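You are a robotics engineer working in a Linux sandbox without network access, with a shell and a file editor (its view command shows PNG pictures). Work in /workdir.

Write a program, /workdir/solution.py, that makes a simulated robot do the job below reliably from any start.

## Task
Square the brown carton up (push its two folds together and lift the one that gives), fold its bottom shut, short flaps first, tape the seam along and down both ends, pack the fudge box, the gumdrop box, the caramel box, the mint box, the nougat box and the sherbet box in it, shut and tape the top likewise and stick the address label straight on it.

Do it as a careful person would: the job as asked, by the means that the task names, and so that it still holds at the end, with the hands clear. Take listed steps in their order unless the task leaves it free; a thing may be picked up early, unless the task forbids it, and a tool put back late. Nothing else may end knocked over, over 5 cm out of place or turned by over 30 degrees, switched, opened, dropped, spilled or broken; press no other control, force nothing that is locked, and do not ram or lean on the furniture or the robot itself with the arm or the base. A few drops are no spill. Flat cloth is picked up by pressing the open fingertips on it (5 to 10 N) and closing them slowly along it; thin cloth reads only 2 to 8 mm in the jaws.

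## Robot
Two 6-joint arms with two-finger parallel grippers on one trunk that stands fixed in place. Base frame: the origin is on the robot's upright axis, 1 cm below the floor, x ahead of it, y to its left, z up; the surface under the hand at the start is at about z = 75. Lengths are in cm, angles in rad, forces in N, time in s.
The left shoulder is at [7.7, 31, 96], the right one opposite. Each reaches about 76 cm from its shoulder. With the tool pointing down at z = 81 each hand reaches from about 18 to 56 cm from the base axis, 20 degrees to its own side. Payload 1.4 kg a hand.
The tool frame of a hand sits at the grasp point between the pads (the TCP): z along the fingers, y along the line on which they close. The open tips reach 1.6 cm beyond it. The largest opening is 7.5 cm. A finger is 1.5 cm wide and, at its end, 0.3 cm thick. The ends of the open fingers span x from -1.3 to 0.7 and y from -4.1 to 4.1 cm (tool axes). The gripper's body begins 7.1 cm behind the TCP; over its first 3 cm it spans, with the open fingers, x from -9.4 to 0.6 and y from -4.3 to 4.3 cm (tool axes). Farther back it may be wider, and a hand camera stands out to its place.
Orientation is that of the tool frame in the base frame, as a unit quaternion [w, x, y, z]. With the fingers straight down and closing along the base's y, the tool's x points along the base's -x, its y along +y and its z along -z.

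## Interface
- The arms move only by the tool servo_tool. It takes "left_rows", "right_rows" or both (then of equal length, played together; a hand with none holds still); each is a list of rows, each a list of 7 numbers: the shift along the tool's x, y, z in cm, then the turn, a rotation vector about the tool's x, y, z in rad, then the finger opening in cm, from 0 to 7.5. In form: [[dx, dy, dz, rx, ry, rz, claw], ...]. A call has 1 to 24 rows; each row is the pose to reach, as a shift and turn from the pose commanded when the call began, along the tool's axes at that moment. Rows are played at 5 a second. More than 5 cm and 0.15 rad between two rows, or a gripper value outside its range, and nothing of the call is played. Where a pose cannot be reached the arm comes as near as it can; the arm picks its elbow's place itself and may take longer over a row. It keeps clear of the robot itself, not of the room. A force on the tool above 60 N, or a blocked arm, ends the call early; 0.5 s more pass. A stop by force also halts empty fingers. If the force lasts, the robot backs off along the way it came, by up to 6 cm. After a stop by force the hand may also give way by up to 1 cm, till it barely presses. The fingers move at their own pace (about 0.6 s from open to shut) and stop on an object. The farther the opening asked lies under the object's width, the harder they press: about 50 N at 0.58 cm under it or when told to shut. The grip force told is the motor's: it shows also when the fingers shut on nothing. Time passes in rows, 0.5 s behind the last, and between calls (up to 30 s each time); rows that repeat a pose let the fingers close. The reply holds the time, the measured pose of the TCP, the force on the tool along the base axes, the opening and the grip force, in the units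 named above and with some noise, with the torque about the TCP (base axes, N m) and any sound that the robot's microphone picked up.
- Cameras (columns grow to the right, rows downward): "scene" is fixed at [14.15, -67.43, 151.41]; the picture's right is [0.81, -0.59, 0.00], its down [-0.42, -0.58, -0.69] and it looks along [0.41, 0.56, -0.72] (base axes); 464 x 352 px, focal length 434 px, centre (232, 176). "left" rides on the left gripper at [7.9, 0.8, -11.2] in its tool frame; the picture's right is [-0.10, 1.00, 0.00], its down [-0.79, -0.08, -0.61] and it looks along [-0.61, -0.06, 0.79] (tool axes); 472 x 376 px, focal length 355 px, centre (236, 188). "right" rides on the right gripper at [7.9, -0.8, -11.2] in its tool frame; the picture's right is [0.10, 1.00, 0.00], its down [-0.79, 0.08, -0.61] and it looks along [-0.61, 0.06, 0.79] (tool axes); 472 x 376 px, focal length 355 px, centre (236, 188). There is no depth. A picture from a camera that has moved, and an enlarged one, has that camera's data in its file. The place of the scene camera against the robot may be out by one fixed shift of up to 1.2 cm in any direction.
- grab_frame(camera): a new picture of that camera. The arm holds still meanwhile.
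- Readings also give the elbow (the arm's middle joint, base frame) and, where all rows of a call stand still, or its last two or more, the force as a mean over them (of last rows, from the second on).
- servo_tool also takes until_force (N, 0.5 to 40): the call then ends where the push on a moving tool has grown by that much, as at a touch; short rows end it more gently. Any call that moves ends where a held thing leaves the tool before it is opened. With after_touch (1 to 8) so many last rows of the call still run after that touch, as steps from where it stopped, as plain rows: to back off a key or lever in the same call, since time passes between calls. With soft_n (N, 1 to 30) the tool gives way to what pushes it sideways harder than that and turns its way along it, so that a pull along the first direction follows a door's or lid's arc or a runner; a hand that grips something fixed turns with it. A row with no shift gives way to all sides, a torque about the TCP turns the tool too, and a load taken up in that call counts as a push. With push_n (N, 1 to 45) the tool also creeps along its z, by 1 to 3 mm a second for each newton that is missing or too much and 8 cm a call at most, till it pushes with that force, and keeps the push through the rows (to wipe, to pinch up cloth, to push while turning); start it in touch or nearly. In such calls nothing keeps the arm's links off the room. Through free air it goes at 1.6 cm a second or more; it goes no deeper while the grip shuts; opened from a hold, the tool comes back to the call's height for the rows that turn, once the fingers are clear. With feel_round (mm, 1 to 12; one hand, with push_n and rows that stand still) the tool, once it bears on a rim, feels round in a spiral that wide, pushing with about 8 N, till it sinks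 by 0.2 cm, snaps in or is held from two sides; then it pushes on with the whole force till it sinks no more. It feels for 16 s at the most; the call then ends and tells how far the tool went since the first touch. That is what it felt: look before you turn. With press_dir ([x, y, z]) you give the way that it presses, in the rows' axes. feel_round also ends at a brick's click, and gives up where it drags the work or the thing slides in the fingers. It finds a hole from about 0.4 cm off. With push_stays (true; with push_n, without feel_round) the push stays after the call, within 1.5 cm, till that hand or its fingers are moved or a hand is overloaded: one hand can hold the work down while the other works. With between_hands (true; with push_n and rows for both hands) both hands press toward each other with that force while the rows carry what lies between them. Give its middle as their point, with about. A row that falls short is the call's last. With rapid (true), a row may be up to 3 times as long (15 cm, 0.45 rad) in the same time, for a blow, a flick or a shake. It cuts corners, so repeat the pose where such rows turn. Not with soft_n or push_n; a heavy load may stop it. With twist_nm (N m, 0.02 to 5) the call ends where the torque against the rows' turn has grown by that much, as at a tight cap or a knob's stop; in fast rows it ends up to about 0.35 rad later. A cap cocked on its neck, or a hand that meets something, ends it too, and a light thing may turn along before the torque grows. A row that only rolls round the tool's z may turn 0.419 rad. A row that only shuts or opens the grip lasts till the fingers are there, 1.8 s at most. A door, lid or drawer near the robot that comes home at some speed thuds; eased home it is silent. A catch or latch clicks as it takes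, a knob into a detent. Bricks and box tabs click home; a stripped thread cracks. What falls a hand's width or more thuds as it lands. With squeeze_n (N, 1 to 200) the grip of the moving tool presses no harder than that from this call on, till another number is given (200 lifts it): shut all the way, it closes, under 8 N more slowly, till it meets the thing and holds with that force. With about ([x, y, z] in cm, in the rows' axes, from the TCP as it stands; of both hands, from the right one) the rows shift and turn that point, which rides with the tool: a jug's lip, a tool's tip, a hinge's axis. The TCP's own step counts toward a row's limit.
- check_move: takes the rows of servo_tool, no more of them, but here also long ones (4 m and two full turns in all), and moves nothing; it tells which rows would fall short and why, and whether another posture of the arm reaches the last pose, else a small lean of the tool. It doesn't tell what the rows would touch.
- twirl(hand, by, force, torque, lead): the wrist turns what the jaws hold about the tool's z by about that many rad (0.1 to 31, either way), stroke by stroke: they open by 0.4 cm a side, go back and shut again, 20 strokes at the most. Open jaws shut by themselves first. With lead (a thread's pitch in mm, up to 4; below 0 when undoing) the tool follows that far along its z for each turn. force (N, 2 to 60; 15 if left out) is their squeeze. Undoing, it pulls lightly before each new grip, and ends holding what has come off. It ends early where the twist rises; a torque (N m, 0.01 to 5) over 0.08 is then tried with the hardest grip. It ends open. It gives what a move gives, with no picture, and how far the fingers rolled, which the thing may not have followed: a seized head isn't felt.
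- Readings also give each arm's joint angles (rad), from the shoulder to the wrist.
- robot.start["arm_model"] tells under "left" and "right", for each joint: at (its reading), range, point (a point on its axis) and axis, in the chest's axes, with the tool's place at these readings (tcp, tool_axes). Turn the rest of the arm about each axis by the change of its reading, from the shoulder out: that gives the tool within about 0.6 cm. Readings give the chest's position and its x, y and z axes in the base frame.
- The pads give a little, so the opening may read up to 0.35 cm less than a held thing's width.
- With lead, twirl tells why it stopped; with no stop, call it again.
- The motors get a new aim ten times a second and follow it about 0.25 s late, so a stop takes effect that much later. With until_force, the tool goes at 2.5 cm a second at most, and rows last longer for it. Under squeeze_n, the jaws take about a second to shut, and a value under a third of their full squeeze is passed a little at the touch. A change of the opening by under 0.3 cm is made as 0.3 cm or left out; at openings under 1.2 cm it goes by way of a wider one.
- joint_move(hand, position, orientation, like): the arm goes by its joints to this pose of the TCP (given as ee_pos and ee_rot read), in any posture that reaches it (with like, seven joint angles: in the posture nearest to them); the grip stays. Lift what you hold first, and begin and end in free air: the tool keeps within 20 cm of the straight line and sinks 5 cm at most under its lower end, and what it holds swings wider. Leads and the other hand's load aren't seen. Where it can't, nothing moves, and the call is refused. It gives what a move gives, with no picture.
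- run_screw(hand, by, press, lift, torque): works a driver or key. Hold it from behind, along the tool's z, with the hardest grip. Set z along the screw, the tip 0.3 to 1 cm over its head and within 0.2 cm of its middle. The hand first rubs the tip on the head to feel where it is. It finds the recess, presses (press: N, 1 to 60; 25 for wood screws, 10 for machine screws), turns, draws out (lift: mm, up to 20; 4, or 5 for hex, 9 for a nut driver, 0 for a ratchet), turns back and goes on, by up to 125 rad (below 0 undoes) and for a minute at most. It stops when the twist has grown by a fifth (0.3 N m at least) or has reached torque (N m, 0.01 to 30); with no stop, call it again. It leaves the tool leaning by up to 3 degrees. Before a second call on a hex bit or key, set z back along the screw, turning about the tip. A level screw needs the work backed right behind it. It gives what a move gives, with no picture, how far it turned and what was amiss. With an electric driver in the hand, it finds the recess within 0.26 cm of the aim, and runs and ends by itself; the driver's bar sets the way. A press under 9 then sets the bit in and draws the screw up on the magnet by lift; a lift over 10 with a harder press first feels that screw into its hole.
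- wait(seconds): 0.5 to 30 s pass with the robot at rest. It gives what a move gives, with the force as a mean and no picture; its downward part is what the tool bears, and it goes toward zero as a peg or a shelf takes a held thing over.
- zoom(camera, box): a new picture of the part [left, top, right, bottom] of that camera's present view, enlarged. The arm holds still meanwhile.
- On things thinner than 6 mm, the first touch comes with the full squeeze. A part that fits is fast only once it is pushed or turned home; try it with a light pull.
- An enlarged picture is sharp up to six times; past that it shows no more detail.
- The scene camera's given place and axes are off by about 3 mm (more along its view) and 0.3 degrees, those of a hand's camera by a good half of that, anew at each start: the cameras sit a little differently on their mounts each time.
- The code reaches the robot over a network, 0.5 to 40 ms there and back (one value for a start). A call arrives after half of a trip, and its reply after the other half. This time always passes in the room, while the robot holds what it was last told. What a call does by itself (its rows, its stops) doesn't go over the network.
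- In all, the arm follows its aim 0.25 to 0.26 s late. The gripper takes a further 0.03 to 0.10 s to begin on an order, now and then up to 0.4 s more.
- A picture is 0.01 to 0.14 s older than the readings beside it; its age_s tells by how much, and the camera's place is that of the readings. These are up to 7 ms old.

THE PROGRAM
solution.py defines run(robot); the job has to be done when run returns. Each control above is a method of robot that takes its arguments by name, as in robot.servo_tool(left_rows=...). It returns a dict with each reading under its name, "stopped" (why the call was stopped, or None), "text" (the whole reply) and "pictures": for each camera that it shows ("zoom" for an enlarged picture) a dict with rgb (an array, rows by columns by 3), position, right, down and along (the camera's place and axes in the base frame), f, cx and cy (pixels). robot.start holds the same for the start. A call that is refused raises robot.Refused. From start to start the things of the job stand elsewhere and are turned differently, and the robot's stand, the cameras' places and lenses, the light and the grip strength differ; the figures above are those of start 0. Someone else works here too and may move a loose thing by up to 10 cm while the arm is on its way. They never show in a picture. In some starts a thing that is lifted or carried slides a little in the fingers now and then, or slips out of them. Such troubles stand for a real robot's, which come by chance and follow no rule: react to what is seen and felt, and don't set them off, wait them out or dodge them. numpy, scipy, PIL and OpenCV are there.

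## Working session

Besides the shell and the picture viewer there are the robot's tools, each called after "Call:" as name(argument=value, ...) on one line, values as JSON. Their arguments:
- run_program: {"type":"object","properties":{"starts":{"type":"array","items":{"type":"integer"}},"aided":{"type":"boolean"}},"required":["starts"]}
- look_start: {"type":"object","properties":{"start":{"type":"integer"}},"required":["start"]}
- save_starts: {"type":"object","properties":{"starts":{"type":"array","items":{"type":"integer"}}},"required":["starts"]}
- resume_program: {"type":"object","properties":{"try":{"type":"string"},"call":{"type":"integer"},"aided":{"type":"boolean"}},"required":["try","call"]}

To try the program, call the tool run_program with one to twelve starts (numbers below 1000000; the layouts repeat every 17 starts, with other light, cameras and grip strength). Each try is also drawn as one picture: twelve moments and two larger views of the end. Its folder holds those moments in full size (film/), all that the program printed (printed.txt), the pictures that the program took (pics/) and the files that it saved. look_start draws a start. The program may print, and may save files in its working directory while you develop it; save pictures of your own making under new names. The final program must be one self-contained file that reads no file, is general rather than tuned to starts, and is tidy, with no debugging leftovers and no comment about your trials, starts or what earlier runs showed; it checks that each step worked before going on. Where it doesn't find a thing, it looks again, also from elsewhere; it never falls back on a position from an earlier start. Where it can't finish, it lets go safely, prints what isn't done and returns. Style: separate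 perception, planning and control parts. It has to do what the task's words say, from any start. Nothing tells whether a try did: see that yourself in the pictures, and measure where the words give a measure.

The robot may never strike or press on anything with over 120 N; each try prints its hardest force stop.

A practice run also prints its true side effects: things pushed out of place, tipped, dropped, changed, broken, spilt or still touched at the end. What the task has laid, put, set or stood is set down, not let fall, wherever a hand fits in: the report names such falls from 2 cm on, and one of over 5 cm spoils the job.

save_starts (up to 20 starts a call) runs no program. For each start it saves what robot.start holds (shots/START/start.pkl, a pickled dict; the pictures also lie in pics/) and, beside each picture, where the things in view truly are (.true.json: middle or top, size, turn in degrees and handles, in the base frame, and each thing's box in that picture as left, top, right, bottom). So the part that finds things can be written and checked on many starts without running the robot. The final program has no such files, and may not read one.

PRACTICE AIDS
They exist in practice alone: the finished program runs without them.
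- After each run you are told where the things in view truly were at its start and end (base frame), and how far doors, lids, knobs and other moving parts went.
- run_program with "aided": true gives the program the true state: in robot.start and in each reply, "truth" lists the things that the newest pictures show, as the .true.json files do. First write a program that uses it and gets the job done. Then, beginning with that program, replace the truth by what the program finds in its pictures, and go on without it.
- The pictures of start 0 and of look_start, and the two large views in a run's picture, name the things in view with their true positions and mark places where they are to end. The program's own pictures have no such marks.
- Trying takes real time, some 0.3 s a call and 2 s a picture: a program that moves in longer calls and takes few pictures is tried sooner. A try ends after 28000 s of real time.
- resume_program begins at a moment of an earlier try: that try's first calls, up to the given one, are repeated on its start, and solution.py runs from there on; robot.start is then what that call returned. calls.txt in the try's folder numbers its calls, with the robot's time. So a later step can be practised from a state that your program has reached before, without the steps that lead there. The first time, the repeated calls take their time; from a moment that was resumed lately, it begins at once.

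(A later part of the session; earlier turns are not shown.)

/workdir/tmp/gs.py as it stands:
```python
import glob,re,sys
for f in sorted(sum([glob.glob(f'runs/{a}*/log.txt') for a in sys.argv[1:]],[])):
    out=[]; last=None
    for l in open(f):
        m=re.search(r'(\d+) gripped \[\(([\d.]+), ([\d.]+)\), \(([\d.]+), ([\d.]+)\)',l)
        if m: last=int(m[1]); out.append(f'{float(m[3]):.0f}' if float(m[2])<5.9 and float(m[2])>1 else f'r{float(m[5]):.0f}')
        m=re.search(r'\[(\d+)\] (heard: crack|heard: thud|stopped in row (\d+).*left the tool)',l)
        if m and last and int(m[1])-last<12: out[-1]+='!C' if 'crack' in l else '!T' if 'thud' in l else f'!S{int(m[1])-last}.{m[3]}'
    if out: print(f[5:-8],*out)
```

Call:
run_program(starts=[104,105,106,107,108,109,111,112,114,118], aided=true)

```text
start 104: the program ran to its end; ended at 1666 s after 926 calls; force stops 0; side effects: parcel gumdrops broken; parcel caramels broken; parcel nougat was dropped, not set down; nougat box was let fall 17 cm into its place; picture: runs/100_start104/film.png
truly, at the start (base frame, cm): brown carton middle [34.9, -5.5, 74.8], turned -104.0 degrees; brown carton inside top [30.6, -4.4, 83.5], turned -104.0 degrees; gumdrop box middle [36.8, 18.5, 76.0], turned 158.0 degrees; caramel box middle [48.8, 10.9, 76.2], turned -96.0 degrees; mint box middle [46.9, 25.0, 75.7], turned -162.0 degrees; nougat box middle [25.4, 38.9, 76.0], turned -77.0 degrees; sherbet box middle [44.4, 35.3, 76.1], turned 137.0 degrees; address label middle [54.3, -30.1, 82.1], turned -94.0 degrees; brown carton left bottom flap middle [27.0, 0.1, 75.5], turned to 0.0 degrees (shut 90.0, open 0.0); brown carton front bottom flap middle [25.8, -3.2, 74.8], turned to 0.0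 degrees (shut 90.0, open 0.0); brown carton left wall middle [35.8, -2.1, 75.5], turned to 2.0 degrees (shut 90.0, open 0.0); brown carton back bottom flap middle [21.7, -19.7, 75.8], turned to 0.0 degrees (shut 90.0, open 0.0); brown carton back wall middle [30.8, -21.9, 75.8], turned to 178.0 degrees (shut 90.0, open 0.0); brown carton left top flap middle [44.5, -4.3, 75.5], turned to 0.0 degrees (shut 90.0, open 0.0); brown carton front top flap middle [44.0, -7.8, 74.8], turned to 0.0 degrees (shut 90.0, open 0.0); brown carton back top flap middle [39.9, -24.2, 75.8], turned to 0.0 degrees (shut 90.0, open 0.0)
truly, at the end (base frame, cm): brown carton middle [47.0, 5.8, 79.8], turned -35.0 degrees; address label middle [44.4, 1.6, 85.1], turned -124.0 degrees
truly, parts that move: brown carton left bottom flap turns from 90 (shut) to 0 (open) degrees: 0 at the start, -0.2 to 160.4 on the way, 89.7 at the end; brown carton front bottom flap turns from 90 (shut) to 0 (open) degrees: 0 at the start, -21.3 to 90.4 on the way, 90 at the end; brown carton left wall turns from 90 (shut) to 0 (open) degrees: 2 at the start, 2 to 109.2 on the way, 88.7 at the end; brown carton back bottom flap turns from 90 (shut) to 0 (open) degrees: 0 at the start, -23.2 to 90.5 on the way, 90 at the end; brown carton back wall turns from 90 (shut) to 0 (open) degrees: 178 at the start, 45 to 178 on the way, 91.3 at the end; brown carton left top flap turns from 90 (shut) to 0 (open) degrees: 0 at the start, -33.3 to 151.1 on the way, 90.5 at the end; brown carton front top flap turns from 90 (shut) to 0 (open) degrees: 0 at the start, -19.6 to 90.3 on the way, 90.2 at the end; brown carton back top flap turns from 90 (shut) to 0 (open) degrees: 0 at the start, 0 to 90.3 on the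 way, 90.1 at the end
638 Trying again: a move was cut short (stopped in row 21 (left hand): the held thing left the tool; the commanded pose is now the measured one)
END  T(42.6,-1.1,-35) t0 c89 bt90 ft90 lt90 label [0.1 3.8 5.3] 0.7 [85.1, 85.1] gun (array([0.2, 0.1, 0. ]), 0.0)

start 105: the program ran to its end; ended at 1651 s after 920 calls; force stops 0; side effects: none; picture: runs/100_start105/film.png
truly, at the start (base frame, cm): brown carton middle [49.7, 18.0, 75.0], turned -86.0 degrees; fudge box middle [40.7, 34.8, 76.5], turned 86.0 degrees; brown carton inside top [45.2, 17.6, 83.7], turned -86.0 degrees; gumdrop box middle [27.9, 14.9, 76.2], turned -171.0 degrees; caramel box middle [46.1, 46.8, 76.4], turned -153.0 degrees; mint box middle [56.2, 37.7, 75.9], turned 46.0 degrees; nougat box middle [30.0, 36.3, 76.2], turned -84.0 degrees; sherbet box middle [57.1, 48.2, 76.3], turned -173.0 degrees; address label middle [69.7, -22.1, 82.3], turned -104.0 degrees; brown carton back bottom flap middle [41.6, 0.3, 76.0], turned to 0.0 degrees (shut 90.0, open 0.0); brown carton right bottom flap middle [42.2, -3.1, 75.3], turned to -0.0 degrees (shut 90.0, open 0.0); brown carton front bottom flap middle [40.3, 17.3, 75.0], turned to 0.0 degrees (shut 90.0, open 0.0); brown carton left bottom flap middle [40.4, 20.8, 75.7], turned to 0.0 degrees (shut 90.0, open 0.0); brown carton back wall middle [50.9, 1.0, 76.0], turned to 178.0 degrees (shut 90.0, open 0.0); brown carton left wall middle [49.4, 21.5, 75.7], turned to 2.0 degrees (shut 90.0, open 0.0); brown carton back top flap middle [60.3, 1.7, 76.0], turned to 0.0 degrees (shut 90.0, open 0.0)
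truly, at the end (base frame, cm): brown carton middle [48.9, -2.8, 80.0], turned -44.0 degrees; address label middle [40.0, -12.7, 85.3], turned -134.0 degrees
truly, parts that move: brown carton back bottom flap turns from 90 (shut) to 0 (open) degrees: 0 at the start, -22.3 to 90.4 on the way, 90 at the end; brown carton right bottom flap turns from 90 (shut) to 0 (open) degrees: -0 at the start, -0.3 to 147 on the way, 89.7 at the end; brown carton front bottom flap turns from 90 (shut) to 0 (open) degrees: 0 at the start, -21.7 to 90.5 on the way, 90 at the end; brown carton left bottom flap turns from 90 (shut) to 0 (open) degrees: 0 at the start, -0.3 to 160.9 on the way, 89.7 at the end; brown carton back wall turns from 90 (shut) to 0 (open) degrees: 178 at the start, 45 to 178 on the way, 91.2 at the end; brown carton left wall turns from 90 (shut) to 0 (open) degrees: 2 at the start, 2 to 135 on the way, 88.8 at the end; brown carton back top flap turns from 90 (shut) to 0 (open) degrees: 0 at the start, -18.5 to 90.3 on the way, 90.2 at the end; brown carton left top flap turns from 90 (shut) to 0 (open) degrees: 0 at the start, -33.4 to 159.3 on the way, 95.7 at the end
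545 Trying again: a move was cut short (stopped in row 5 (left hand): the held thing left the tool; the commanded pose is now the measured one)
837 Trying again: the label has been moved
END  T(43.2,-8.8,-44) t0 c89 bt90 ft90 lt96 label [ 0.4 -4.6  5.3] 0.2 [85.3, 85.3] gun (array([-0.6,  0.3,  0. ]), -1.0)

start 106: the program ran to its end; ended at 931 s after 566 calls; force stops 0; side effects: none; picture: runs/100_start106/film.png
truly, at the start (base frame, cm): fudge box middle [31.1, 8.1, 76.5], turned 19.0 degrees; brown carton inside top [35.8, -9.5, 83.5], turned -92.0 degrees; gumdrop box middle [43.0, 9.1, 76.1], turned -100.0 degrees; caramel box middle [63.5, -10.9, 76.4], turned -90.0 degrees; mint box middle [44.9, 27.9, 75.8], turned -153.0 degrees; nougat box middle [60.0, 2.7, 76.1], turned 16.0 degrees; address label middle [56.9, -45.9, 82.2], turned -92.0 degrees; brown carton back bottom flap middle [30.2, -26.3, 75.8], turned to 0.0 degrees (shut 90.0, open 0.0); brown carton back wall middle [39.6, -26.7, 75.8], turned to 178.0 degrees (shut 90.0, open 0.0); brown carton front bottom flap middle [30.9, -9.3, 74.9], turned to 0.0 degrees (shut 90.0, open 0.0); brown carton right bottom flap middle [30.5, -29.8, 75.2], turned to -0.0 degrees (shut 90.0, open 0.0); brown carton right wall middle [39.5, -30.2, 75.2], turned to 2.0 degrees (shut 90.0, open 0.0); brown carton left bottom flap middle [31.4, -5.8, 75.6], turned to 0.0 degrees (shut 90.0, open 0.0); brown carton left wall middle [40.4, -6.2, 75.6], turned to 2.0 degrees (shut 90.0, open 0.0); brown carton back top flap middle [49.0, -27.0, 75.8], turned to 0.0 degrees (shut 90.0, open 0.0); brown carton front top flap middle [49.6, -10.0, 74.9], turned to 0.0 degrees (shut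 90.0, open 0.0)
truly, at the end (base frame, cm): brown carton middle [45.4, -1.6, 88.3], turned -61.0 degrees; fudge box middle [47.4, 41.9, 76.5], turned 107.0 degrees; brown carton inside top [52.9, 2.7, 92.8], turned -61.0 degrees; gumdrop box middle [35.6, 42.2, 76.1], turned -67.0 degrees; caramel box middle [36.3, 29.9, 76.4], turned -89.0 degrees; mint box middle [44.9, 27.9, 75.8], turned -153.0 degrees; sherbet box middle [56.0, 23.4, 76.3], turned 161.0 degrees; address label middle [56.9, -45.9, 82.2], turned -92.0 degrees; brown carton left bottom flap middle [49.1, 9.2, 92.6], turned to 94.8 degrees (shut 90.0, open 0.0); brown carton left wall middle [47.1, 13.0, 88.3], turned to 87.7 degrees (shut 90.0, open 0.0); brown carton front bottom flap middle [49.1, 0.6, 93.4], turned to 90.3 degrees (shut 90.0, open 0.0); brown carton back bottom flap middle [57.1, 4.3, 93.4], turned to 90.4 degrees (shut 90.0, open 0.0); brown carton back wall middle [60.8, 6.4, 88.3], turned to 92.3 degrees (shut 90.0, open 0.0); brown carton right bottom flap middle [57.1, -4.4, 92.6], turned to 95.8 degrees (shut 90.0, open 0.0); brown carton left top flap middle [47.1, 13.0, 79.3], turned to 0.0 degrees (shut 90.0, open 0.0); brown carton front top flap middle [45.4, -1.5, 79.0], turned to 0.7 degrees (shut 90.0, open 0.0)
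truly, parts that move: brown carton back bottom flap turns from 90 (shut) to 0 (open) degrees: 0 at the start, -25.1 to 90.5 on the way, 90.4 at the end; brown carton back wall turns from 90 (shut) to 0 (open) degrees: 178 at the start, 45 to 178 on the way, 92.3 at the end; brown carton front bottom flap turns from 90 (shut) to 0 (open) degrees: 0 at the start, -21.8 to 90.4 on the way, 90.3 at the end; brown carton right bottom flap turns from 90 (shut) to 0 (open) degrees: -0 at the start, -0.1 to 160.1 on the way, 95.8 at the end; brown carton right wall turns from 90 (shut) to 0 (open) degrees: 2 at the start, 2 to 135 on the way, 87.7 at the end; brown carton left bottom flap turns from 90 (shut) to 0 (open) degrees: 0 at the start, -0.7 to 158.7 on the way, 94.8 at the end; brown carton left wall turns from 90 (shut) to 0 (open) degrees: 2 at the start, 2 to 133.1 on the way, 87.7 at the end; brown carton back top flap turns from 90 (shut) to 0 (open) degrees: 0 at the start, -2.2 to 0.7 on the way, -0.9 at the end
483 Trying again: there is no way to put a fingertip there
492 Trying again: there is no way to put a fingertip there
501 Trying again: there is no way to put a fingertip there
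510 Trying again: there is no way to put a fingertip there
524 Trying again: there is no way to put a fingertip there
533 Trying again: there is no way to put a fingertip there
542 Trying again: there is no way to put a fingertip there
551 Trying again: there is no way to put a fingertip there
FAILED lay the carton on its side 565 NoWay('there is no way to put a fingertip there') best_of:1137 < plan_touch:1248 < plan_slide:1465 < take_between_tips:2605 < slide_standing:2619

start 107: the program ran to its end; ended at 1559 s after 879 calls; force stops 0; side effects: none; picture: runs/100_start107/film.png
truly, at the start (base frame, cm): brown carton middle [40.7, -2.2, 73.2], turned -99.0 degrees; fudge box middle [30.1, 22.3, 74.8], turned -6.0 degrees; brown carton inside top [36.3, -1.5, 81.9], turned -99.0 degrees; gumdrop box middle [50.8, 30.2, 74.5], turned 107.0 degrees; caramel box middle [59.4, 40.3, 74.7], turned -50.0 degrees; mint box middle [41.8, 18.7, 74.2], turned 125.0 degrees; nougat box middle [55.7, 12.1, 74.5], turned -103.0 degrees; sherbet box middle [64.6, 26.7, 74.6], turned -10.0 degrees; address label middle [59.1, -38.4, 80.5], turned -84.0 degrees; brown carton front bottom flap middle [31.4, -0.7, 73.2], turned to 0.0 degrees (shut 90.0, open 0.0); brown carton left bottom flap middle [32.4, 2.7, 73.9], turned to 0.0 degrees (shut 90.0, open 0.0); brown carton back bottom flap middle [28.7, -17.4, 74.2], turned to 0.0 degrees (shut 90.0, open 0.0); brown carton right bottom flap middle [28.5, -21.0, 73.5], turned to -0.0 degrees (shut 90.0, open 0.0); brown carton left wall middle [41.2, 1.3, 73.9], turned to 2.0 degrees (shut 90.0, open 0.0); brown carton back wall middle [37.9, -19.0, 74.2], turned to 178.0 degrees (shut 90.0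, open 0.0); brown carton right wall middle [37.4, -22.5, 73.5], turned to 2.0 degrees (shut 90.0, open 0.0)
truly, at the end (base frame, cm): brown carton middle [51.9, -0.1, 78.3], turned -42.0 degrees; address label middle [59.1, -38.4, 80.5], turned -84.0 degrees; label feeder middle [61.7, -38.1, 76.8], turned -84.0 degrees; red tape gun middle [36.5, -51.7, 75.9], turned 48.0 degrees; brown carton right wall middle [55.0, -14.6, 78.3], turned to 90.9 degrees (shut 90.0, open 0.0); brown carton back wall middle [40.0, -12.8, 78.3], turned to 89.1 degrees (shut 90.0, open 0.0); brown carton right top flap middle [51.8, -11.7, 82.9], turned to 90.0 degrees (shut 90.0, open 0.0); brown carton back top flap middle [42.9, -9.6, 83.3], turned to 90.1 degrees (shut 90.0, open 0.0); brown carton front top flap middle [49.0, -3.3, 83.3], turned to 90.3 degrees (shut 90.0, open 0.0); brown carton left top flap middle [40.0, -1.2, 82.9], turned to 90.0 degrees (shut 90.0, open 0.0); brown carton left wall middle [36.9, 1.7, 78.3], turned to 90.9 degrees (shut 90.0, open 0.0)
truly, parts that move: brown carton front bottom flap turns from 90 (shut) to 0 (open) degrees: 0 at the start, -21.5 to 90.4 on the way, 90 at the end; brown carton left bottom flap turns from 90 (shut) to 0 (open) degrees: 0 at the start, -0.9 to 156.2 on the way, 89.7 at the end; brown carton back bottom flap turns from 90 (shut) to 0 (open) degrees: 0 at the start, -21.8 to 90.4 on the way, 90 at the end; brown carton right bottom flap turns from 90 (shut) to 0 (open) degrees: -0 at the start, -0.1 to 152.2 on the way, 89.7 at the end; brown carton left wall turns from 90 (shut) to 0 (open) degrees: 2 at the start, 2 to 108.2 on the way, 90.9 at the end; brown carton back wall turns from 90 (shut) to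 0 (open) degrees: 178 at the start, 45 to 178 on the way, 89.1 at the end; brown carton right wall turns from 90 (shut) to 0 (open) degrees: 2 at the start, 2 to 135 on the way, 90.9 at the end; brown carton left top flap turns from 90 (shut) to 0 (open) degrees: 0 at the start, -33.3 to 135.3 on the way, 90 at the end
837 Trying again: the label has been moved
855 Trying again: the label has been moved
873 Trying again: the label has been moved
FAILED stick the label on 878 Trouble('the label has been moved') take_label:2920 < stick_label:2943 < <lambda>:2192 < until:2174 < until:2181

start 108: the program ran to its end; ended at 1714 s after 1178 calls; force stops 0; side effects: none; picture: runs/100_start108/film.png
truly, at the start (base frame, cm): brown carton middle [45.2, -4.4, 74.2], turned -111.0 degrees; fudge box middle [27.3, 17.7, 75.6], turned -115.0 degrees; brown carton inside top [41.0, -2.8, 82.8], turned -111.0 degrees; gumdrop box middle [29.5, 27.8, 75.3], turned -112.0 degrees; caramel box middle [41.0, 22.1, 75.5], turned -98.0 degrees; mint box middle [63.0, 19.7, 75.0], turned -176.0 degrees; nougat box middle [50.8, 17.8, 75.3], turned -84.0 degrees; sherbet box middle [41.2, 35.2, 75.4], turned 2.0 degrees; address label middle [64.1, -36.0, 81.5], turned -113.0 degrees; brown carton back bottom flap middle [30.4, -16.9, 75.1], turned to 0.0 degrees (shut 90.0, open 0.0); brown carton front bottom flap middle [36.4, -1.0, 74.2], turned to 0.0 degrees (shut 90.0, open 0.0); brown carton left bottom flap middle [38.0, 2.1, 74.8], turned to 0.0 degrees (shut 90.0, open 0.0); brown carton back wall middle [39.2, -20.3, 75.1], turned to 178.0 degrees (shut 90.0, open 0.0); brown carton left wall middle [46.4, -1.1, 74.8], turned to 2.0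 degrees (shut 90.0, open 0.0); brown carton back top flap middle [47.9, -23.6, 75.1], turned to 0.0 degrees (shut 90.0, open 0.0); brown carton front top flap middle [54.0, -7.7, 74.2], turned to 0.0 degrees (shut 90.0, open 0.0)
truly, at the end (base frame, cm): brown carton middle [49.7, 0.6, 79.2], turned -38.0 degrees; fudge box middle [53.0, -8.7, 76.3], turned -127.0 degrees; mint box middle [45.8, -4.0, 75.3], turned -126.0 degrees; nougat box middle [52.5, -8.8, 79.1], turned -129.0 degrees; sherbet box middle [49.1, -13.2, 79.1], turned 55.0 degrees; address label middle [64.1, -36.0, 81.5], turned -113.0 degrees; brown carton back top flap middle [41.4, -10.6, 87.0], turned to 51.5 degrees (shut 90.0, open 0.0); brown carton right top flap middle [50.7, -11.2, 84.0], turned to 88.3 degrees (shut 90.0, open 0.0); brown carton back wall middle [39.4, -13.3, 79.2], turned to 91.3 degrees (shut 90.0, open 0.0); brown carton right wall middle [54.2, -13.8, 79.2], turned to 88.7 degrees (shut 90.0, open 0.0); brown carton front top flap middle [47.6, -2.1, 86.9], turned to 53.4 degrees (shut 90.0, open 0.0); brown carton left top flap middle [38.4, -1.4, 83.5], turned to 95.7 degrees (shut 90.0, open 0.0); brown carton right bottom flap middle [50.7, -11.2, 74.5], turned to 89.7 degrees (shut 90.0, open 0.0); brown carton back bottom flap middle [42.0, -9.9, 74.2], turned to 90.0 degrees (shut 90.0, open 0.0); brown carton front bottom flap middle [47.1, -2.8, 74.2], turned to 90.0 degrees (shut 90.0, open 0.0); brown carton left wall middle [34.9, 1.2, 79.2], turned to 88.7 degrees (shut 90.0, open 0.0)
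truly, parts that move: brown carton back bottom flap turns from 90 (shut) to 0 (open) degrees: 0 at the start, -22.3 to 90.5 on the way, 90 at the end; brown carton front bottom flap turns from 90 (shut) to 0 (open) degrees: 0 at the start, -1.5 to 90.4 on the way, 90 at the end; brown carton left bottom flap turns from 90 (shut) to 0 (open) degrees: 0 at the start, -1.2 to 160.1 on the way, 89.7 at the end; brown carton back wall turns from 90 (shut) to 0 (open) degrees: 178 at the start, 45 to 178 on the way, 91.3 at the end; brown carton left wall turns from 90 (shut) to 0 (open) degrees: 2 at the start, 2 to 107 on the way, 88.7 at the end; brown carton back top flap turns from 90 (shut) to 0 (open) degrees: 0 at the start, -0.4 to 90.3 on the way, 51.5 at the end; brown carton front top flap turns from 90 (shut) to 0 (open) degrees: 0 at the start, -19.5 to 90.3 on the way, 53.4 at the end; brown carton left top flap turns from 90 (shut) to 0 (open) degrees: 0 at the start, -33.8 to 160 on the way, 95.7 at the end
ain: there is no way to take hold of the tape gun
857 Trying again: there is no way to take hold of the tape gun
871 Trying again: there is no way to take hold of the tape gun
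880 Trying again: there is no way to take hold of the tape gun
889 Trying again: there is no way to take hold of the tape gun
893 Trying again: there is no way to take hold of the tape gun
907 Trying again: there is no way to take hold of the tape gun
916 Trying again: there is no way to take hold of the tape gun
925 Trying again: there is no way to take hold of the tape gun
929 Trying again: there is no way to take hold of the tape gun
933 Trying again: there is no way to take hold of the tape gun
953 Trying again: there is no way to take hold of the tape gun
962 Trying again: there is no way to take hold of the tape gun
971 Trying again: there is no way to take hold of the tape gun
975 Trying again: there is no way to take hold of the tape gun
989 Trying again: there is no way to take hold of the tape gun
998 Trying again: there is no way to take hold of the tape gun
1007 Trying again: there is no way to take hold of the tape gun
1011 Trying again: there is no way to take hold of the tape gun
1025 Trying again: there is no way to take hold of the tape gun
1034 Trying again: there is no way to take hold of the tape gun
1043 Trying again: there is no way to take hold of the tape gun
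1047 Trying again: there is no way to take hold of the tape gun
1051 Trying again: there is no way to take hold of the tape gun
1070 Trying again: there is no way to take hold of the tape gun
1079 Trying again: there is no way to take hold of the tape gun
1088 Trying again: there is no way to take hold of the tape gun
1092 Trying again: there is no way to take hold of the tape gun
1106 Trying again: there is no way to take hold of the tape gun
1115 Trying again: there is no way to take hold of the tape gun
1124 Trying again: there is no way to take hold of the tape gun
1128 Trying again: there is no way to take hold of the tape gun
1142 Trying again: there is no way to take hold of the tape gun
1151 Trying again: there is no way to take hold of the tape gun
1160 Trying again: there is no way to take hold of the tape gun
1164 Trying again: there is no way to take hold of the tape gun
1168 Trying again: there is no way to take hold of the tape gun
FAILED tape the top 1177 NoWay('there is no way to take hold of the tape gun') best_of:1137 < plan_gun_grasp:1278 < take_gun:2416 < <lambda>:2440 < <lambda>:2192

start 109: the program ran to its end; ended at 354 s after 222 calls; force stops 0; side effects: none; picture: runs/100_start109/film.png
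truly, at the start (base frame, cm): brown carton middle [28.9, -15.3, 74.8], turned -89.0 degrees; fudge box middle [22.8, 5.4, 76.4], turned -159.0 degrees; brown carton inside top [24.5, -15.4, 83.5], turned -89.0 degrees; gumdrop box middle [23.9, 26.9, 76.1], turned 160.0 degrees; caramel box middle [33.2, 12.0, 76.3], turned 81.0 degrees; mint box middle [51.0, -12.5, 75.8], turned 180.0 degrees; nougat box middle [58.4, 13.0, 76.1], turned 2.0 degrees; sherbet box middle [39.7, 26.7, 76.2], turned 22.0 degrees; address label middle [49.4, -45.4, 82.2], turned -94.0 degrees; brown carton back wall middle [29.2, -32.3, 75.8], turned to 178.0 degrees (shut 90.0, open 0.0); brown carton back top flap middle [38.6, -32.2, 75.8], turned to 0.0 degrees (shut 90.0, open 0.0); brown carton front top flap middle [38.3, -15.2, 74.8], turned to 0.0 degrees (shut 90.0, open 0.0); brown carton left wall middle [28.9, -11.8, 75.5], turned to 2.0 degrees (shut 90.0, open 0.0); brown carton right wall middle [29.3, -35.9, 75.1], turned to 2.0 degrees (shut 90.0, open 0.0); brown carton left top flap middle [37.9, -11.7, 75.5], turned to 0.0 degrees (shut 90.0, open 0.0); brown carton back bottom flap middle [19.8, -32.5, 75.8], turned to 0.0 degrees (shut 90.0, open 0.0)
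truly, at the end (base frame, cm): fudge box middle [50.4, 39.9, 76.4], turned -79.0 degrees; gumdrop box middle [23.9, 26.9, 76.1], turned 160.0 degrees; caramel box middle [37.9, 39.9, 76.3], turned 106.0 degrees; mint box middle [50.9, -19.8, 75.8], turned 180.0 degrees; nougat box middle [49.8, 26.4, 76.1], turned 88.0 degrees; sherbet box middle [39.7, 26.7, 76.2], turned 22.0 degrees; address label middle [49.4, -45.4, 82.2], turned -94.0 degrees; brown carton front top flap middle [38.3, -15.2, 74.8], turned to 0.0 degrees (shut 90.0, open 0.0); brown carton left top flap middle [37.9, -11.7, 75.5], turned to 0.0 degrees (shut 90.0, open 0.0); brown carton left wall middle [28.9, -11.8, 75.5], turned to 2.0 degrees (shut 90.0, open 0.0); brown carton back top flap middle [38.6, -32.2, 75.8], turned to 0.0 degrees (shut 90.0, open 0.0); brown carton back wall middle [29.2, -32.3, 75.8], turned to 178.0 degrees (shut 90.0, open 0.0); brown carton right top flap middle [38.3, -35.7, 75.1], turned to -0.0 degrees (shut 90.0, open 0.0); brown carton right wall middle [29.3, -35.9, 75.1], turned to 2.0 degrees (shut 90.0, open 0.0); brown carton front bottom flap middle [19.6, -15.5, 74.8], turned to 0.0 degrees (shut 90.0, open 0.0); brown carton left bottom flap middle [19.9, -12.0, 75.5], turned to 0.0 degrees (shut 90.0, open 0.0)
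truly, parts that move: brown carton back wall turns from 90 (shut) to 0 (open) degrees: 178 at the start, 178 to 178 on the way, 178 at the end; brown carton back top flap turns from 90 (shut) to 0 (open) degrees: 0 at the start, 0 to 0 on the way, 0 at the end; brown carton front top flap turns from 90 (shut) to 0 (open) degrees: 0 at the start, 0 to 0 on the way, 0 at the end; brown carton left wall turns from 90 (shut) to 0 (open) degrees: 2 at the start, 2 to 2 on the way, 2 at the end; brown carton right wall turns from 90 (shut) to 0 (open) degrees: 2 at the start, 2 to 2 on the way, 2 at the end; brown carton left top flap turns from 90 (shut) to 0 (open) degrees: 0 at the start, 0 to 0 on the way, 0 at the end; brown carton back bottom flap turns from 90 (shut) to 0 (open) degrees: 0 at the start, 0 to 0 on the way, 0 at the end; brown carton right bottom flap turns from 90 (shut) to 0 (open) degrees: -0 at the start, -0 to -0 on the way, -0 at the end
197 Trying again: the mint box has been moved
FAILED make room for the carton 221 Trouble('the box is not to be seen') look_for:2071 < look_at_box:2075 < g:3069 < g:3103 < check_boxes:2088

start 111: the program ran to its end; ended at 1817 s after 1011 calls; force stops 0; side effects: parcel gumdrops broken; parcel sherbets broken; picture: runs/100_start111/film.png
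truly, at the start (base frame, cm): fudge box middle [37.1, 10.5, 75.2], turned 0.0 degrees; brown carton inside top [43.0, -7.5, 82.3], turned -95.0 degrees; gumdrop box middle [39.6, 21.1, 74.9], turned -3.0 degrees; caramel box middle [49.8, 20.9, 75.1], turned 105.0 degrees; mint box middle [71.9, 11.1, 74.6], turned -58.0 degrees; nougat box middle [51.1, 11.0, 74.9], turned 88.0 degrees; sherbet box middle [52.2, 33.8, 75.0], turned -160.0 degrees; address label middle [70.2, -36.0, 81.0], turned -91.0 degrees; brown carton back bottom flap middle [36.6, -24.0, 74.6], turned to 0.0 degrees (shut 90.0, open 0.0); brown carton front bottom flap middle [38.1, -7.1, 73.6], turned to 0.0 degrees (shut 90.0, open 0.0); brown carton back wall middle [46.0, -24.8, 74.6], turned to 178.0 degrees (shut 90.0, open 0.0); brown carton left bottom flap middle [38.8, -3.6, 74.3], turned to 0.0 degrees (shut 90.0, open 0.0); brown carton left wall middle [47.7, -4.4, 74.3], turned to 2.0 degrees (shut 90.0, open 0.0); brown carton back top flap middle [55.3, -25.6, 74.6], turned to 0.0 degrees (shut 90.0, open 0.0); brown carton front top flap middle [56.8, -8.7, 73.6], turned to 0.0 degrees (shut 90.0, open 0.0); brown carton left top flap middle [56.7, -5.2, 74.3], turned to 0.0 degrees (shut 90.0, open 0.0)
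truly, at the end (base frame, cm): brown carton middle [51.2, 0.4, 78.7], turned -40.0 degrees; address label middle [43.5, -8.8, 84.0], turned -129.0 degrees; brown carton left top flap middle [39.8, -1.2, 83.0], turned to 94.5 degrees (shut 90.0, open 0.0); brown carton back top flap middle [43.1, -9.8, 83.7], turned to 90.2 degrees (shut 90.0, open 0.0); brown carton left wall middle [36.4, 1.5, 78.7], turned to 88.8 degrees (shut 90.0, open 0.0); brown carton back wall middle [40.4, -13.1, 78.7], turned to 91.2 degrees (shut 90.0, open 0.0); brown carton front top flap middle [48.5, -2.9, 83.7], turned to 90.2 degrees (shut 90.0, open 0.0); brown carton right top flap middle [51.8, -11.4, 83.4], turned to 89.9 degrees (shut 90.0, open 0.0); red tape gun middle [56.6, -64.9, 76.3], turned 59.0 degrees; brown carton right wall middle [55.1, -14.2, 78.7], turned to 88.8 degrees (shut 90.0, open 0.0)
truly, parts that move: brown carton back bottom flap turns from 90 (shut) to 0 (open) degrees: 0 at the start, -21.8 to 90.6 on the way, 90 at the end; brown carton front bottom flap turns from 90 (shut) to 0 (open) degrees: 0 at the start, -3.7 to 90.4 on the way, 90 at the end; brown carton back wall turns from 90 (shut) to 0 (open) degrees: 178 at the start, 45 to 178 on the way, 91.2 at the end; brown carton left bottom flap turns from 90 (shut) to 0 (open) degrees: 0 at the start, -1.7 to 161.2 on the way, 89.7 at the end; brown carton left wall turns from 90 (shut) to 0 (open) degrees: 2 at the start, 2 to 110.9 on the way, 88.8 at the end; brown carton back top flap turns from 90 (shut) to 0 (open) degrees: 0 at the start, -0.1 to 90.3 on the way, 90.2 at the end; brown carton front top flap turns from 90 (shut) to 0 (open) degrees: 0 at the start, -20.9 to 90.4 on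 the way, 90.2 at the end; brown carton left top flap turns from 90 (shut) to 0 (open) degrees: 0 at the start, -33.9 to 157.8 on the way, 94.5 at the end
178 Trying again: a move was cut short (stopped in row 5 (left hand): the held thing left the tool; the commanded pose is now the measured one)
937 Trying again: a move was cut short (stopped in row 5 (right hand): the held thing left the tool; the commanded pose is now the measured one)
953 Trying again: there is no way to take hold of the tape gun
962 Trying again: there is no way to take hold of the tape gun
971 Trying again: there is no way to take hold of the tape gun
975 Trying again: there is no way to take hold of the tape gun
984 Trying again: there is no way to take hold of the tape gun
993 Trying again: there is no way to take hold of the tape gun
1002 Trying again: there is no way to take hold of the tape gun
1006 Trying again: there is no way to take hold of the tape gun
FAILED put the tape gun back 1010 NoWay('there is no way to take hold of the tape gun') best_of:1137 < plan_gun_grasp:1278 < take_gun:2416 < <lambda>:2440 < <lambda>:2192

start 112: the program ran to its end; ended at 1923 s after 1044 calls; force stops 0; side effects: caramel box was let fall 4 cm into its place; picture: runs/100_start112/film.png
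truly, at the start (base frame, cm): fudge box middle [37.3, 8.0, 76.7], turned 7.0 degrees; brown carton inside top [45.6, -10.2, 83.8], turned -115.0 degrees; gumdrop box middle [36.5, 21.6, 76.4], turned 91.0 degrees; caramel box middle [63.6, 17.1, 76.6], turned -15.0 degrees; mint box middle [58.9, 7.8, 76.1], turned 107.0 degrees; nougat box middle [70.7, -17.5, 76.4], turned -102.0 degrees; sherbet box middle [52.7, 21.5, 76.5], turned -107.0 degrees; address label middle [70.2, -50.8, 82.5], turned -69.0 degrees; brown carton back bottom flap middle [33.9, -23.5, 76.1], turned to 0.0 degrees (shut 90.0, open 0.0); brown carton front bottom flap middle [41.2, -8.1, 75.1], turned to 0.0 degrees (shut 90.0, open 0.0); brown carton left bottom flap middle [43.0, -5.1, 75.8], turned to 0.0 degrees (shut 90.0, open 0.0); brown carton back wall middle [42.4, -27.5, 76.1], turned to 178.0 degrees (shut 90.0, open 0.0); brown carton left wall middle [51.1, -9.0, 75.8], turned to 2.0 degrees (shut 90.0, open 0.0); brown carton back top flap middle [50.9, -31.5, 76.1], turned to 0.0 degrees (shut 90.0, open 0.0); brown carton front top flap middle [58.1, -16.1, 75.1], turned to 0.0 degrees (shut 90.0, open 0.0); brown carton left top flap middle [59.3, -12.8, 75.8], turned to 0.0 degrees (shut 90.0, open 0.0)
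truly, at the end (base frame, cm): brown carton middle [53.7, -0.3, 80.2], turned -36.0 degrees; address label middle [45.8, -10.6, 85.5], turned -128.0 degrees
truly, parts that move: brown carton back bottom flap turns from 90 (shut) to 0 (open) degrees: 0 at the start, -19.8 to 90.5 on the way, 90 at the end; brown carton front bottom flap turns from 90 (shut) to 0 (open) degrees: 0 at the start, -4.4 to 90.5 on the way, 90 at the end; brown carton left bottom flap turns from 90 (shut) to 0 (open) degrees: 0 at the start, -1.3 to 164 on the way, 89.7 at the end; brown carton back wall turns from 90 (shut) to 0 (open) degrees: 178 at the start, 45 to 178 on the way, 88.1 at the end; brown carton left wall turns from 90 (shut) to 0 (open) degrees: 2 at the start, 2 to 108.2 on the way, 91.9 at the end; brown carton back top flap turns from 90 (shut) to 0 (open) degrees: 0 at the start, -0.1 to 90.3 on the way, 90.2 at the end; brown carton front top flap turns from 90 (shut) to 0 (open) degrees: 0 at the start, -20.7 to 90.4 on the way, 90.1 at the end; brown carton left top flap turns from 90 (shut) to 0 (open) degrees: 0 at the start, -35.2 to 162.2 on the way, 97.4 at the end
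230 Trying again: the box is not to be seen
962 Trying again: the label has been moved
END  T(47.7,-7.0,-37) t0 c92 bt90 ft90 lt97 label [ 0.  -4.3  5.3] -1.7 [85.4, 85.5] gun (array([0.1, 0. , 0. ]), 0.0)

start 114: the program ran to its end; ended at 1237 s after 701 calls; force stops 0; side effects: none; picture: runs/100_start114/film.png
truly, at the start (base frame, cm): fudge box middle [34.0, 10.4, 75.9], turned 105.0 degrees; brown carton inside top [29.7, -14.2, 83.1], turned -96.0 degrees; gumdrop box middle [49.0, 21.6, 75.6], turned -122.0 degrees; caramel box middle [59.3, -8.4, 75.8], turned -159.0 degrees; mint box middle [60.1, 9.9, 75.3], turned -52.0 degrees; nougat box middle [27.5, 20.9, 75.6], turned 156.0 degrees; sherbet box middle [51.2, 4.9, 75.7], turned 179.0 degrees; address label middle [48.0, -51.9, 81.7], turned -96.0 degrees; brown carton left bottom flap middle [25.6, -10.2, 75.1], turned to 0.0 degrees (shut 90.0, open 0.0); brown carton front bottom flap middle [24.8, -13.6, 74.4], turned to 0.0 degrees (shut 90.0, open 0.0); brown carton left wall middle [34.5, -11.2, 75.1], turned to 2.0 degrees (shut 90.0, open 0.0); brown carton back bottom flap middle [22.9, -30.5, 75.4], turned to 0.0 degrees (shut 90.0, open 0.0); brown carton back wall middle [32.2, -31.5, 75.4], turned to 178.0 degrees (shut 90.0, open 0.0); brown carton left top flap middle [43.5, -12.2, 75.1], turned to 0.0 degrees (shut 90.0, open 0.0); brown carton front top flap middle [43.5, -15.7, 74.4], turned to 0.0 degrees (shut 90.0, open 0.0); brown carton right bottom flap middle [22.9, -34.0, 74.7], turned to -0.0 degrees (shut 90.0, open 0.0)
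truly, at the end (base frame, cm): brown carton middle [43.6, 5.2, 79.4], turned -37.0 degrees; fudge box middle [46.5, -3.8, 76.6], turned 54.0 degrees; brown carton inside top [38.4, -1.8, 75.0], turned -37.0 degrees; gumdrop box middle [36.2, -3.2, 76.2], turned -128.0 degrees; caramel box middle [43.1, -9.8, 76.5], turned -126.0 degrees; mint box middle [39.6, 1.6, 75.9], turned -124.0 degrees; nougat box middle [46.9, -3.9, 79.8], turned -126.0 degrees; sherbet box middle [43.2, -8.9, 79.7], turned -126.0 degrees; address label middle [48.0, -51.9, 81.7], turned -96.0 degrees; brown carton front top flap middle [43.6, 5.2, 88.8], turned to -1.1 degrees (shut 90.0, open 0.0); brown carton left top flap middle [27.9, 6.0, 88.3], turned to -16.0 degrees (shut 90.0, open 0.0); brown carton right top flap middle [48.4, -9.3, 88.4], turned to -1.1 degrees (shut 90.0, open 0.0); brown carton back top flap middle [33.7, -9.1, 88.8], turned to 1.1 degrees (shut 90.0, open 0.0); brown carton front bottom flap middle [41.0, 1.7, 74.4], turned to 90.1 degrees (shut 90.0, open 0.0); brown carton left wall middle [28.9, 5.3, 79.4], turned to 87.7 degrees (shut 90.0, open 0.0); brown carton right wall middle [48.4, -9.3, 79.4], turned to 87.7 degrees (shut 90.0, open 0.0)
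truly, parts that move: brown carton left bottom flap turns from 90 (shut) to 0 (open) degrees: 0 at the start, -1.3 to 158.4 on the way, 89.9 at the end; brown carton front bottom flap turns from 90 (shut) to 0 (open) degrees: 0 at the start, -2.3 to 90.5 on the way, 90.1 at the end; brown carton left wall turns from 90 (shut) to 0 (open) degrees: 2 at the start, 2 to 108.7 on the way, 87.7 at the end; brown carton back bottom flap turns from 90 (shut) to 0 (open) degrees: 0 at the start, -22.5 to 90.5 on the way, 90.1 at the end; brown carton back wall turns from 90 (shut) to 0 (open) degrees: 178 at the start, 45 to 178 on the way, 92.3 at the end; brown carton left top flap turns from 90 (shut) to 0 (open) degrees: 0 at the start, -33.8 to 0.8 on the way, -16 at the end; brown carton front top flap turns from 90 (shut) to 0 (open) degrees: 0 at the start, -15.6 to 2.4 on the way, -1.1 at the end; brown carton right bottom flap turns from 90 (shut) to 0 (open) degrees: -0 at the start, -0.1 to 161 on the way, 89.9 at the end
FAILED fold the short top flaps 700 Trouble('it did not work in several tries') until:2181 < shape:2186 < set_on_spot:2630 < fold_short_top_flaps:2765 < run:3157

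start 118: the program ran to its end; ended at 1835 s after 1032 calls; force stops 0; side effects: none; picture: runs/100_start118/film.png
truly, at the start (base frame, cm): brown carton middle [40.2, -1.2, 73.9], turned -80.0 degrees; fudge box middle [34.8, 20.0, 75.5], turned -2.0 degrees; brown carton inside top [35.8, -1.9, 82.6], turned -80.0 degrees; gumdrop box middle [50.8, 34.1, 75.2], turned -110.0 degrees; caramel box middle [60.0, 11.3, 75.4], turned -106.0 degrees; mint box middle [45.3, 17.8, 74.9], turned -117.0 degrees; nougat box middle [57.4, 23.6, 75.2], turned -157.0 degrees; sherbet box middle [64.0, -6.2, 75.3], turned 159.0 degrees; address label middle [65.3, -45.4, 81.3], turned -66.0 degrees; brown carton back bottom flap middle [33.9, -19.5, 74.9], turned to 0.0 degrees (shut 90.0, open 0.0); brown carton front bottom flap middle [31.0, -2.8, 73.9], turned to 0.0 degrees (shut 90.0, open 0.0); brown carton left bottom flap middle [30.8, 0.8, 74.6], turned to 0.0 degrees (shut 90.0, open 0.0); brown carton back wall middle [43.1, -17.9, 74.9], turned to 178.0 degrees (shut 90.0, open 0.0); brown carton left wall middle [39.6, 2.3, 74.6], turned to 2.0 degrees (shut 90.0, open 0.0); brown carton back top flap middle [52.4, -16.3, 74.9], turned to 0.0 degrees (shut 90.0, open 0.0); brown carton front top flap middle [49.5, 0.4, 73.9], turned to 0.0 degrees (shut 90.0, open 0.0)
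truly, at the end (base frame, cm): brown carton middle [60.9, -7.6, 79.0], turned -20.0 degrees; address label middle [56.2, -20.0, 84.2], turned 70.0 degrees
truly, parts that move: brown carton back bottom flap turns from 90 (shut) to 0 (open) degrees: 0 at the start, -20.7 to 90.5 on the way, 90 at the end; brown carton front bottom flap turns from 90 (shut) to 0 (open) degrees: 0 at the start, -21.2 to 90.5 on the way, 90 at the end; brown carton left bottom flap turns from 90 (shut) to 0 (open) degrees: 0 at the start, -0.8 to 162.3 on the way, 89.7 at the end; brown carton back wall turns from 90 (shut) to 0 (open) degrees: 178 at the start, 45 to 178 on the way, 91.2 at the end; brown carton left wall turns from 90 (shut) to 0 (open) degrees: 2 at the start, 2 to 107.8 on the way, 88.8 at the end; brown carton back top flap turns from 90 (shut) to 0 (open) degrees: 0 at the start, 0 to 90.3 on the way, 90.2 at the end; brown carton front top flap turns from 90 (shut) to 0 (open) degrees: 0 at the start, -17 to 90.4 on the way, 90.2 at the end; brown carton left top flap turns from 90 (shut) to 0 (open) degrees: 0 at the start, -34 to 157.3 on the way, 93.5 at the end
94 Trying again: the fudge box has been moved
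END  T(58.1,-15.6,-21) t0 c89 bt90 ft90 lt94 label [-0.3 -4.6  5.2] 0.3 [84.2, 84.3] gun (array([ 0.4, -0.2,  0. ]), 2.0)
```

```bash
cd /workdir && python3 tmp/gs.py 100; echo == 106; sed -n '/^#6/,$p' runs/100_start106/log.txt | grep "see(\|gun centre\|slide_st\|take_bet\|roll_over\|^#" | cut -c1-170 | head -14; echo == 114;  sed -n '/^#16/,$p' runs/100_start114/log.txt | cut -c1-170 | head -20
```

```text
100_start104 7 19!C 5 22!C 5 5 6 5 8 7!S2.21 9
100_start105 4 8 5 6 6 6!S2.5 3 8 5 6
100_start106 6 7 8 5
100_start107 8 5 8 7 6 8 23 7 9 8
100_start108 7 5 6!S2.6 6 7 6 6 6 4!S2.6 6 7 7
100_start109 5 6 7
100_start111 6 6 9 8!S1.5 7 6 3 16 4 6 7 16
100_start112 7 7 8 6 7 7 6 6 20 9 7
100_start114 7 3 6 6 4 7 6 6 8 6 6 7
100_start118 6 7 6 r8 5 9 5 6 5 4 4
== 106
#6 fold the long  @382 6s
   398 start gun centre [0.6 0.1 0.3] handle [6.6 0.4 0.2] roller [18.3 -0.  -6. ]  T(41.5,-7.0,-40) t0 c88 bb54 fb53 rb96
   413 half gun centre [-0.1  0.1  0.1] handle [5.9 0.1 0. ] roller [1.9 0.3 1. ]  T(40.9,-6.4,-40) t0 c88 bb90 fb90 lb95 rb96
   431 end gun centre [ 0.2 -0.2 -0. ] handle [ 6.2 -0.2 -0.2] roller [-17.8   0.6   7. ]  T(43.5,-6.1,-28) t0 c88 bb90 fb90 lb95 rb96
  442 see(43.7,-6.0,-28) c89 N90 R99 F90 L94 | T(43.5,-6.1,-28) t0 c88 bb90 fb90 lb95 rb96
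#7 tape the botto @447 4s
   452 . take_between_tips:11 | l tip 0.1 9.1 15.2 lag -0.1 -0.2 0.1 F 2 2 0 g0.0/39 | r tip 0.0 -9.0 15.4 lag -0.0 0.1 -0.1 F -1 -2 1 g0.0/43
   453 . slide_standing:6 | l tip 0.6 7.4 15.1 lag -1.3 -2.6 0.9 F -5 3 0 g0.0/38 | r tip -3.0 -9.9 15.2 lag 0.5 0.7 0.7 F 2 -5 -0 g0.0/44
   454 . slide_standing:9 | l tip 0.0 8.8 15.1 lag -0.7 -2.8 0.9 F -6 2 -1 g0.0/38 | r tip 0.0 -8.9 15.3 lag 0.4 0.8 0.6 F 2 -5 0 g0.0/44
   455 . slide_standing:10 | l tip 0.1 11.9 15.2 lag 0.1 0.1 0.1 F -3 -3 -0 g0.0/38 | r tip -0.3 -11.8 15.0 lag 0.1 -0.0 0.2 F 1 1 -1 g0.0/44
  460 see(42.4,-6.4,-38) c89 N90 R99 F90 L94 | T(42.3,-6.6,-38) t0 c88 bb90 fb90 lb95 rb96
   463 . take_between_tips:11 | l tip -13.1 -4.0 13.8 lag 0.1 0.0 0.2 F -2 1 0 g0.0/38 | r tip 13.1 -4.0 13.7 lag -0.1 0.0 0.3 F 3 -0 -0 g0.0/44
   464 . roll_over:5 | l tip -12.6 -3.9 14.4 lag 2.5 -0.3 3.8 F -7 0 0 g0.0/38 | r tip 12.4 -4.2 13.6 lag -3.2 -0.0 0.9 F 8 -0 -0 g0.0/44
   467 . roll_over:6 | l tip -8.8 18.1 12.8 lag 1.0 -0.5 0.5 F -8 -1 -0 g0.0/38 | r tip 14.3 8.3 12.1 lag -4.5 0.9 0.5 F 2 -5 2 g0.0/44
== 114
#16 pack the sherb @665 2s
   670 . take_between_tips:11 | l tip -0.3 8.9 6.5 lag 0.3 -0.0 0.3 F 3 4 -3 g0.0/38 | r tip -0.3 -9.5 6.0 lag 0.3 0.6 0.8 F -1 -4 1 g0.0/40
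   671 . slide_standing:6 | l tip 8.3 -1.1 7.1 lag -0.8 -2.8 -0.2 F -1 7 1 g0.0/40 | r tip 6.1 -18.9 6.7 lag 0.5 0.7 0.9 F -1 -3 -3 g0.0/39
   672 . slide_standing:9 | l tip -0.5 8.9 6.8 lag -0.2 -2.9 0.1 F 3 11 -3 g0.0/39 | r tip -0.1 -8.9 6.8 lag 0.3 0.9 0.9 F 2 -5 -2 g0.0/39
   673 . slide_standing:10 | l tip -0.4 11.3 6.9 lag 0.1 0.2 -0.1 F -4 -4 1 g0.0/39 | r tip -0.5 -12.1 6.6 lag 0.1 0.1 0.2 F 0 0 -0 g0.0/39
  678 see(38.9,-1.9,-37) c88 N-2 L-13 | T(39.2,-2.1,-37) t0 c88 lt-16
   681 . take_between_tips:11 | l tip 0.0 9.3 6.8 lag -0.0 -0.4 0.0 F 1 4 -2 g0.0/40 | r tip 0.0 -9.0 6.7 lag -0.0 0.1 0.1 F -1 -3 1 g0.0/39
   682 . slide_standing:6 | l tip 7.8 8.9 7.2 lag -0.4 -2.6 -0.3 F -4 2 2 g0.0/40 | r tip 7.3 -9.0 6.5 lag 0.7 1.1 1.1 F -3 -7 0 g0.0/39
   683 . slide_standing:9 | l tip 0.1 8.9 7.2 lag -0.4 -2.7 -0.2 F -4 3 2 g0.0/40 | r tip -0.0 -8.9 6.4 lag 0.8 1.3 1.2 F -2 -8 0 g0.0/39
   684 . slide_standing:10 | l tip 0.1 11.7 6.8 lag 0.1 0.1 -0.0 F -2 -4 1 g0.0/40 | r tip -0.0 -11.9 6.5 lag 0.1 0.1 0.3 F 1 1 -2 g0.0/40
  689 see(39.0,-2.1,-36) c88 L-13 | T(39.2,-2.1,-37) t0 c88 lt-16
   692 . take_between_tips:11 | l tip -0.1 9.3 7.0 lag 0.1 -0.5 -0.1 F 2 4 -1 g0.0/40 | r tip -0.2 -9.0 6.6 lag 0.2 0.1 0.2 F -1 -4 1 g0.0/39
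   693 . slide_standing:6 | l tip 7.7 8.9 7.0 lag -0.4 -2.5 -0.1 F -5 4 2 g0.0/39 | r tip 7.0 -9.1 6.5 lag 0.7 1.0 0.9 F -1 -9 2 g0.0/39
   694 . slide_standing:9 | l tip 0.1 9.0 7.1 lag -0.5 -2.7 -0.2 F 0 7 -0 g0.0/39 | r tip 0.1 -8.9 6.6 lag 0.3 1.1 0.8 F -0 -10 1 g0.0/39
   695 . slide_standing:10 | l tip -0.1 11.6 6.7 lag 0.2 0.1 0.1 F -4 -3 1 g0.0/40 | r tip -0.2 -11.7 6.6 lag 0.0 0.0 0.2 F 1 2 -2 g0.0/39
  700 see(38.8,-1.8,-37) c88 L-13 | T(39.2,-2.0,-37) t0 c88 lt-16
FAILED fold the short top flaps 700 Trouble('it did not work in several tries') until:2181 < shape:2186 < set_on_spot:2630 < fold_short_top_flaps:2765 < run:3157
   701 end T(39.2,-2.0,-37) t0 c88 lt-16
```

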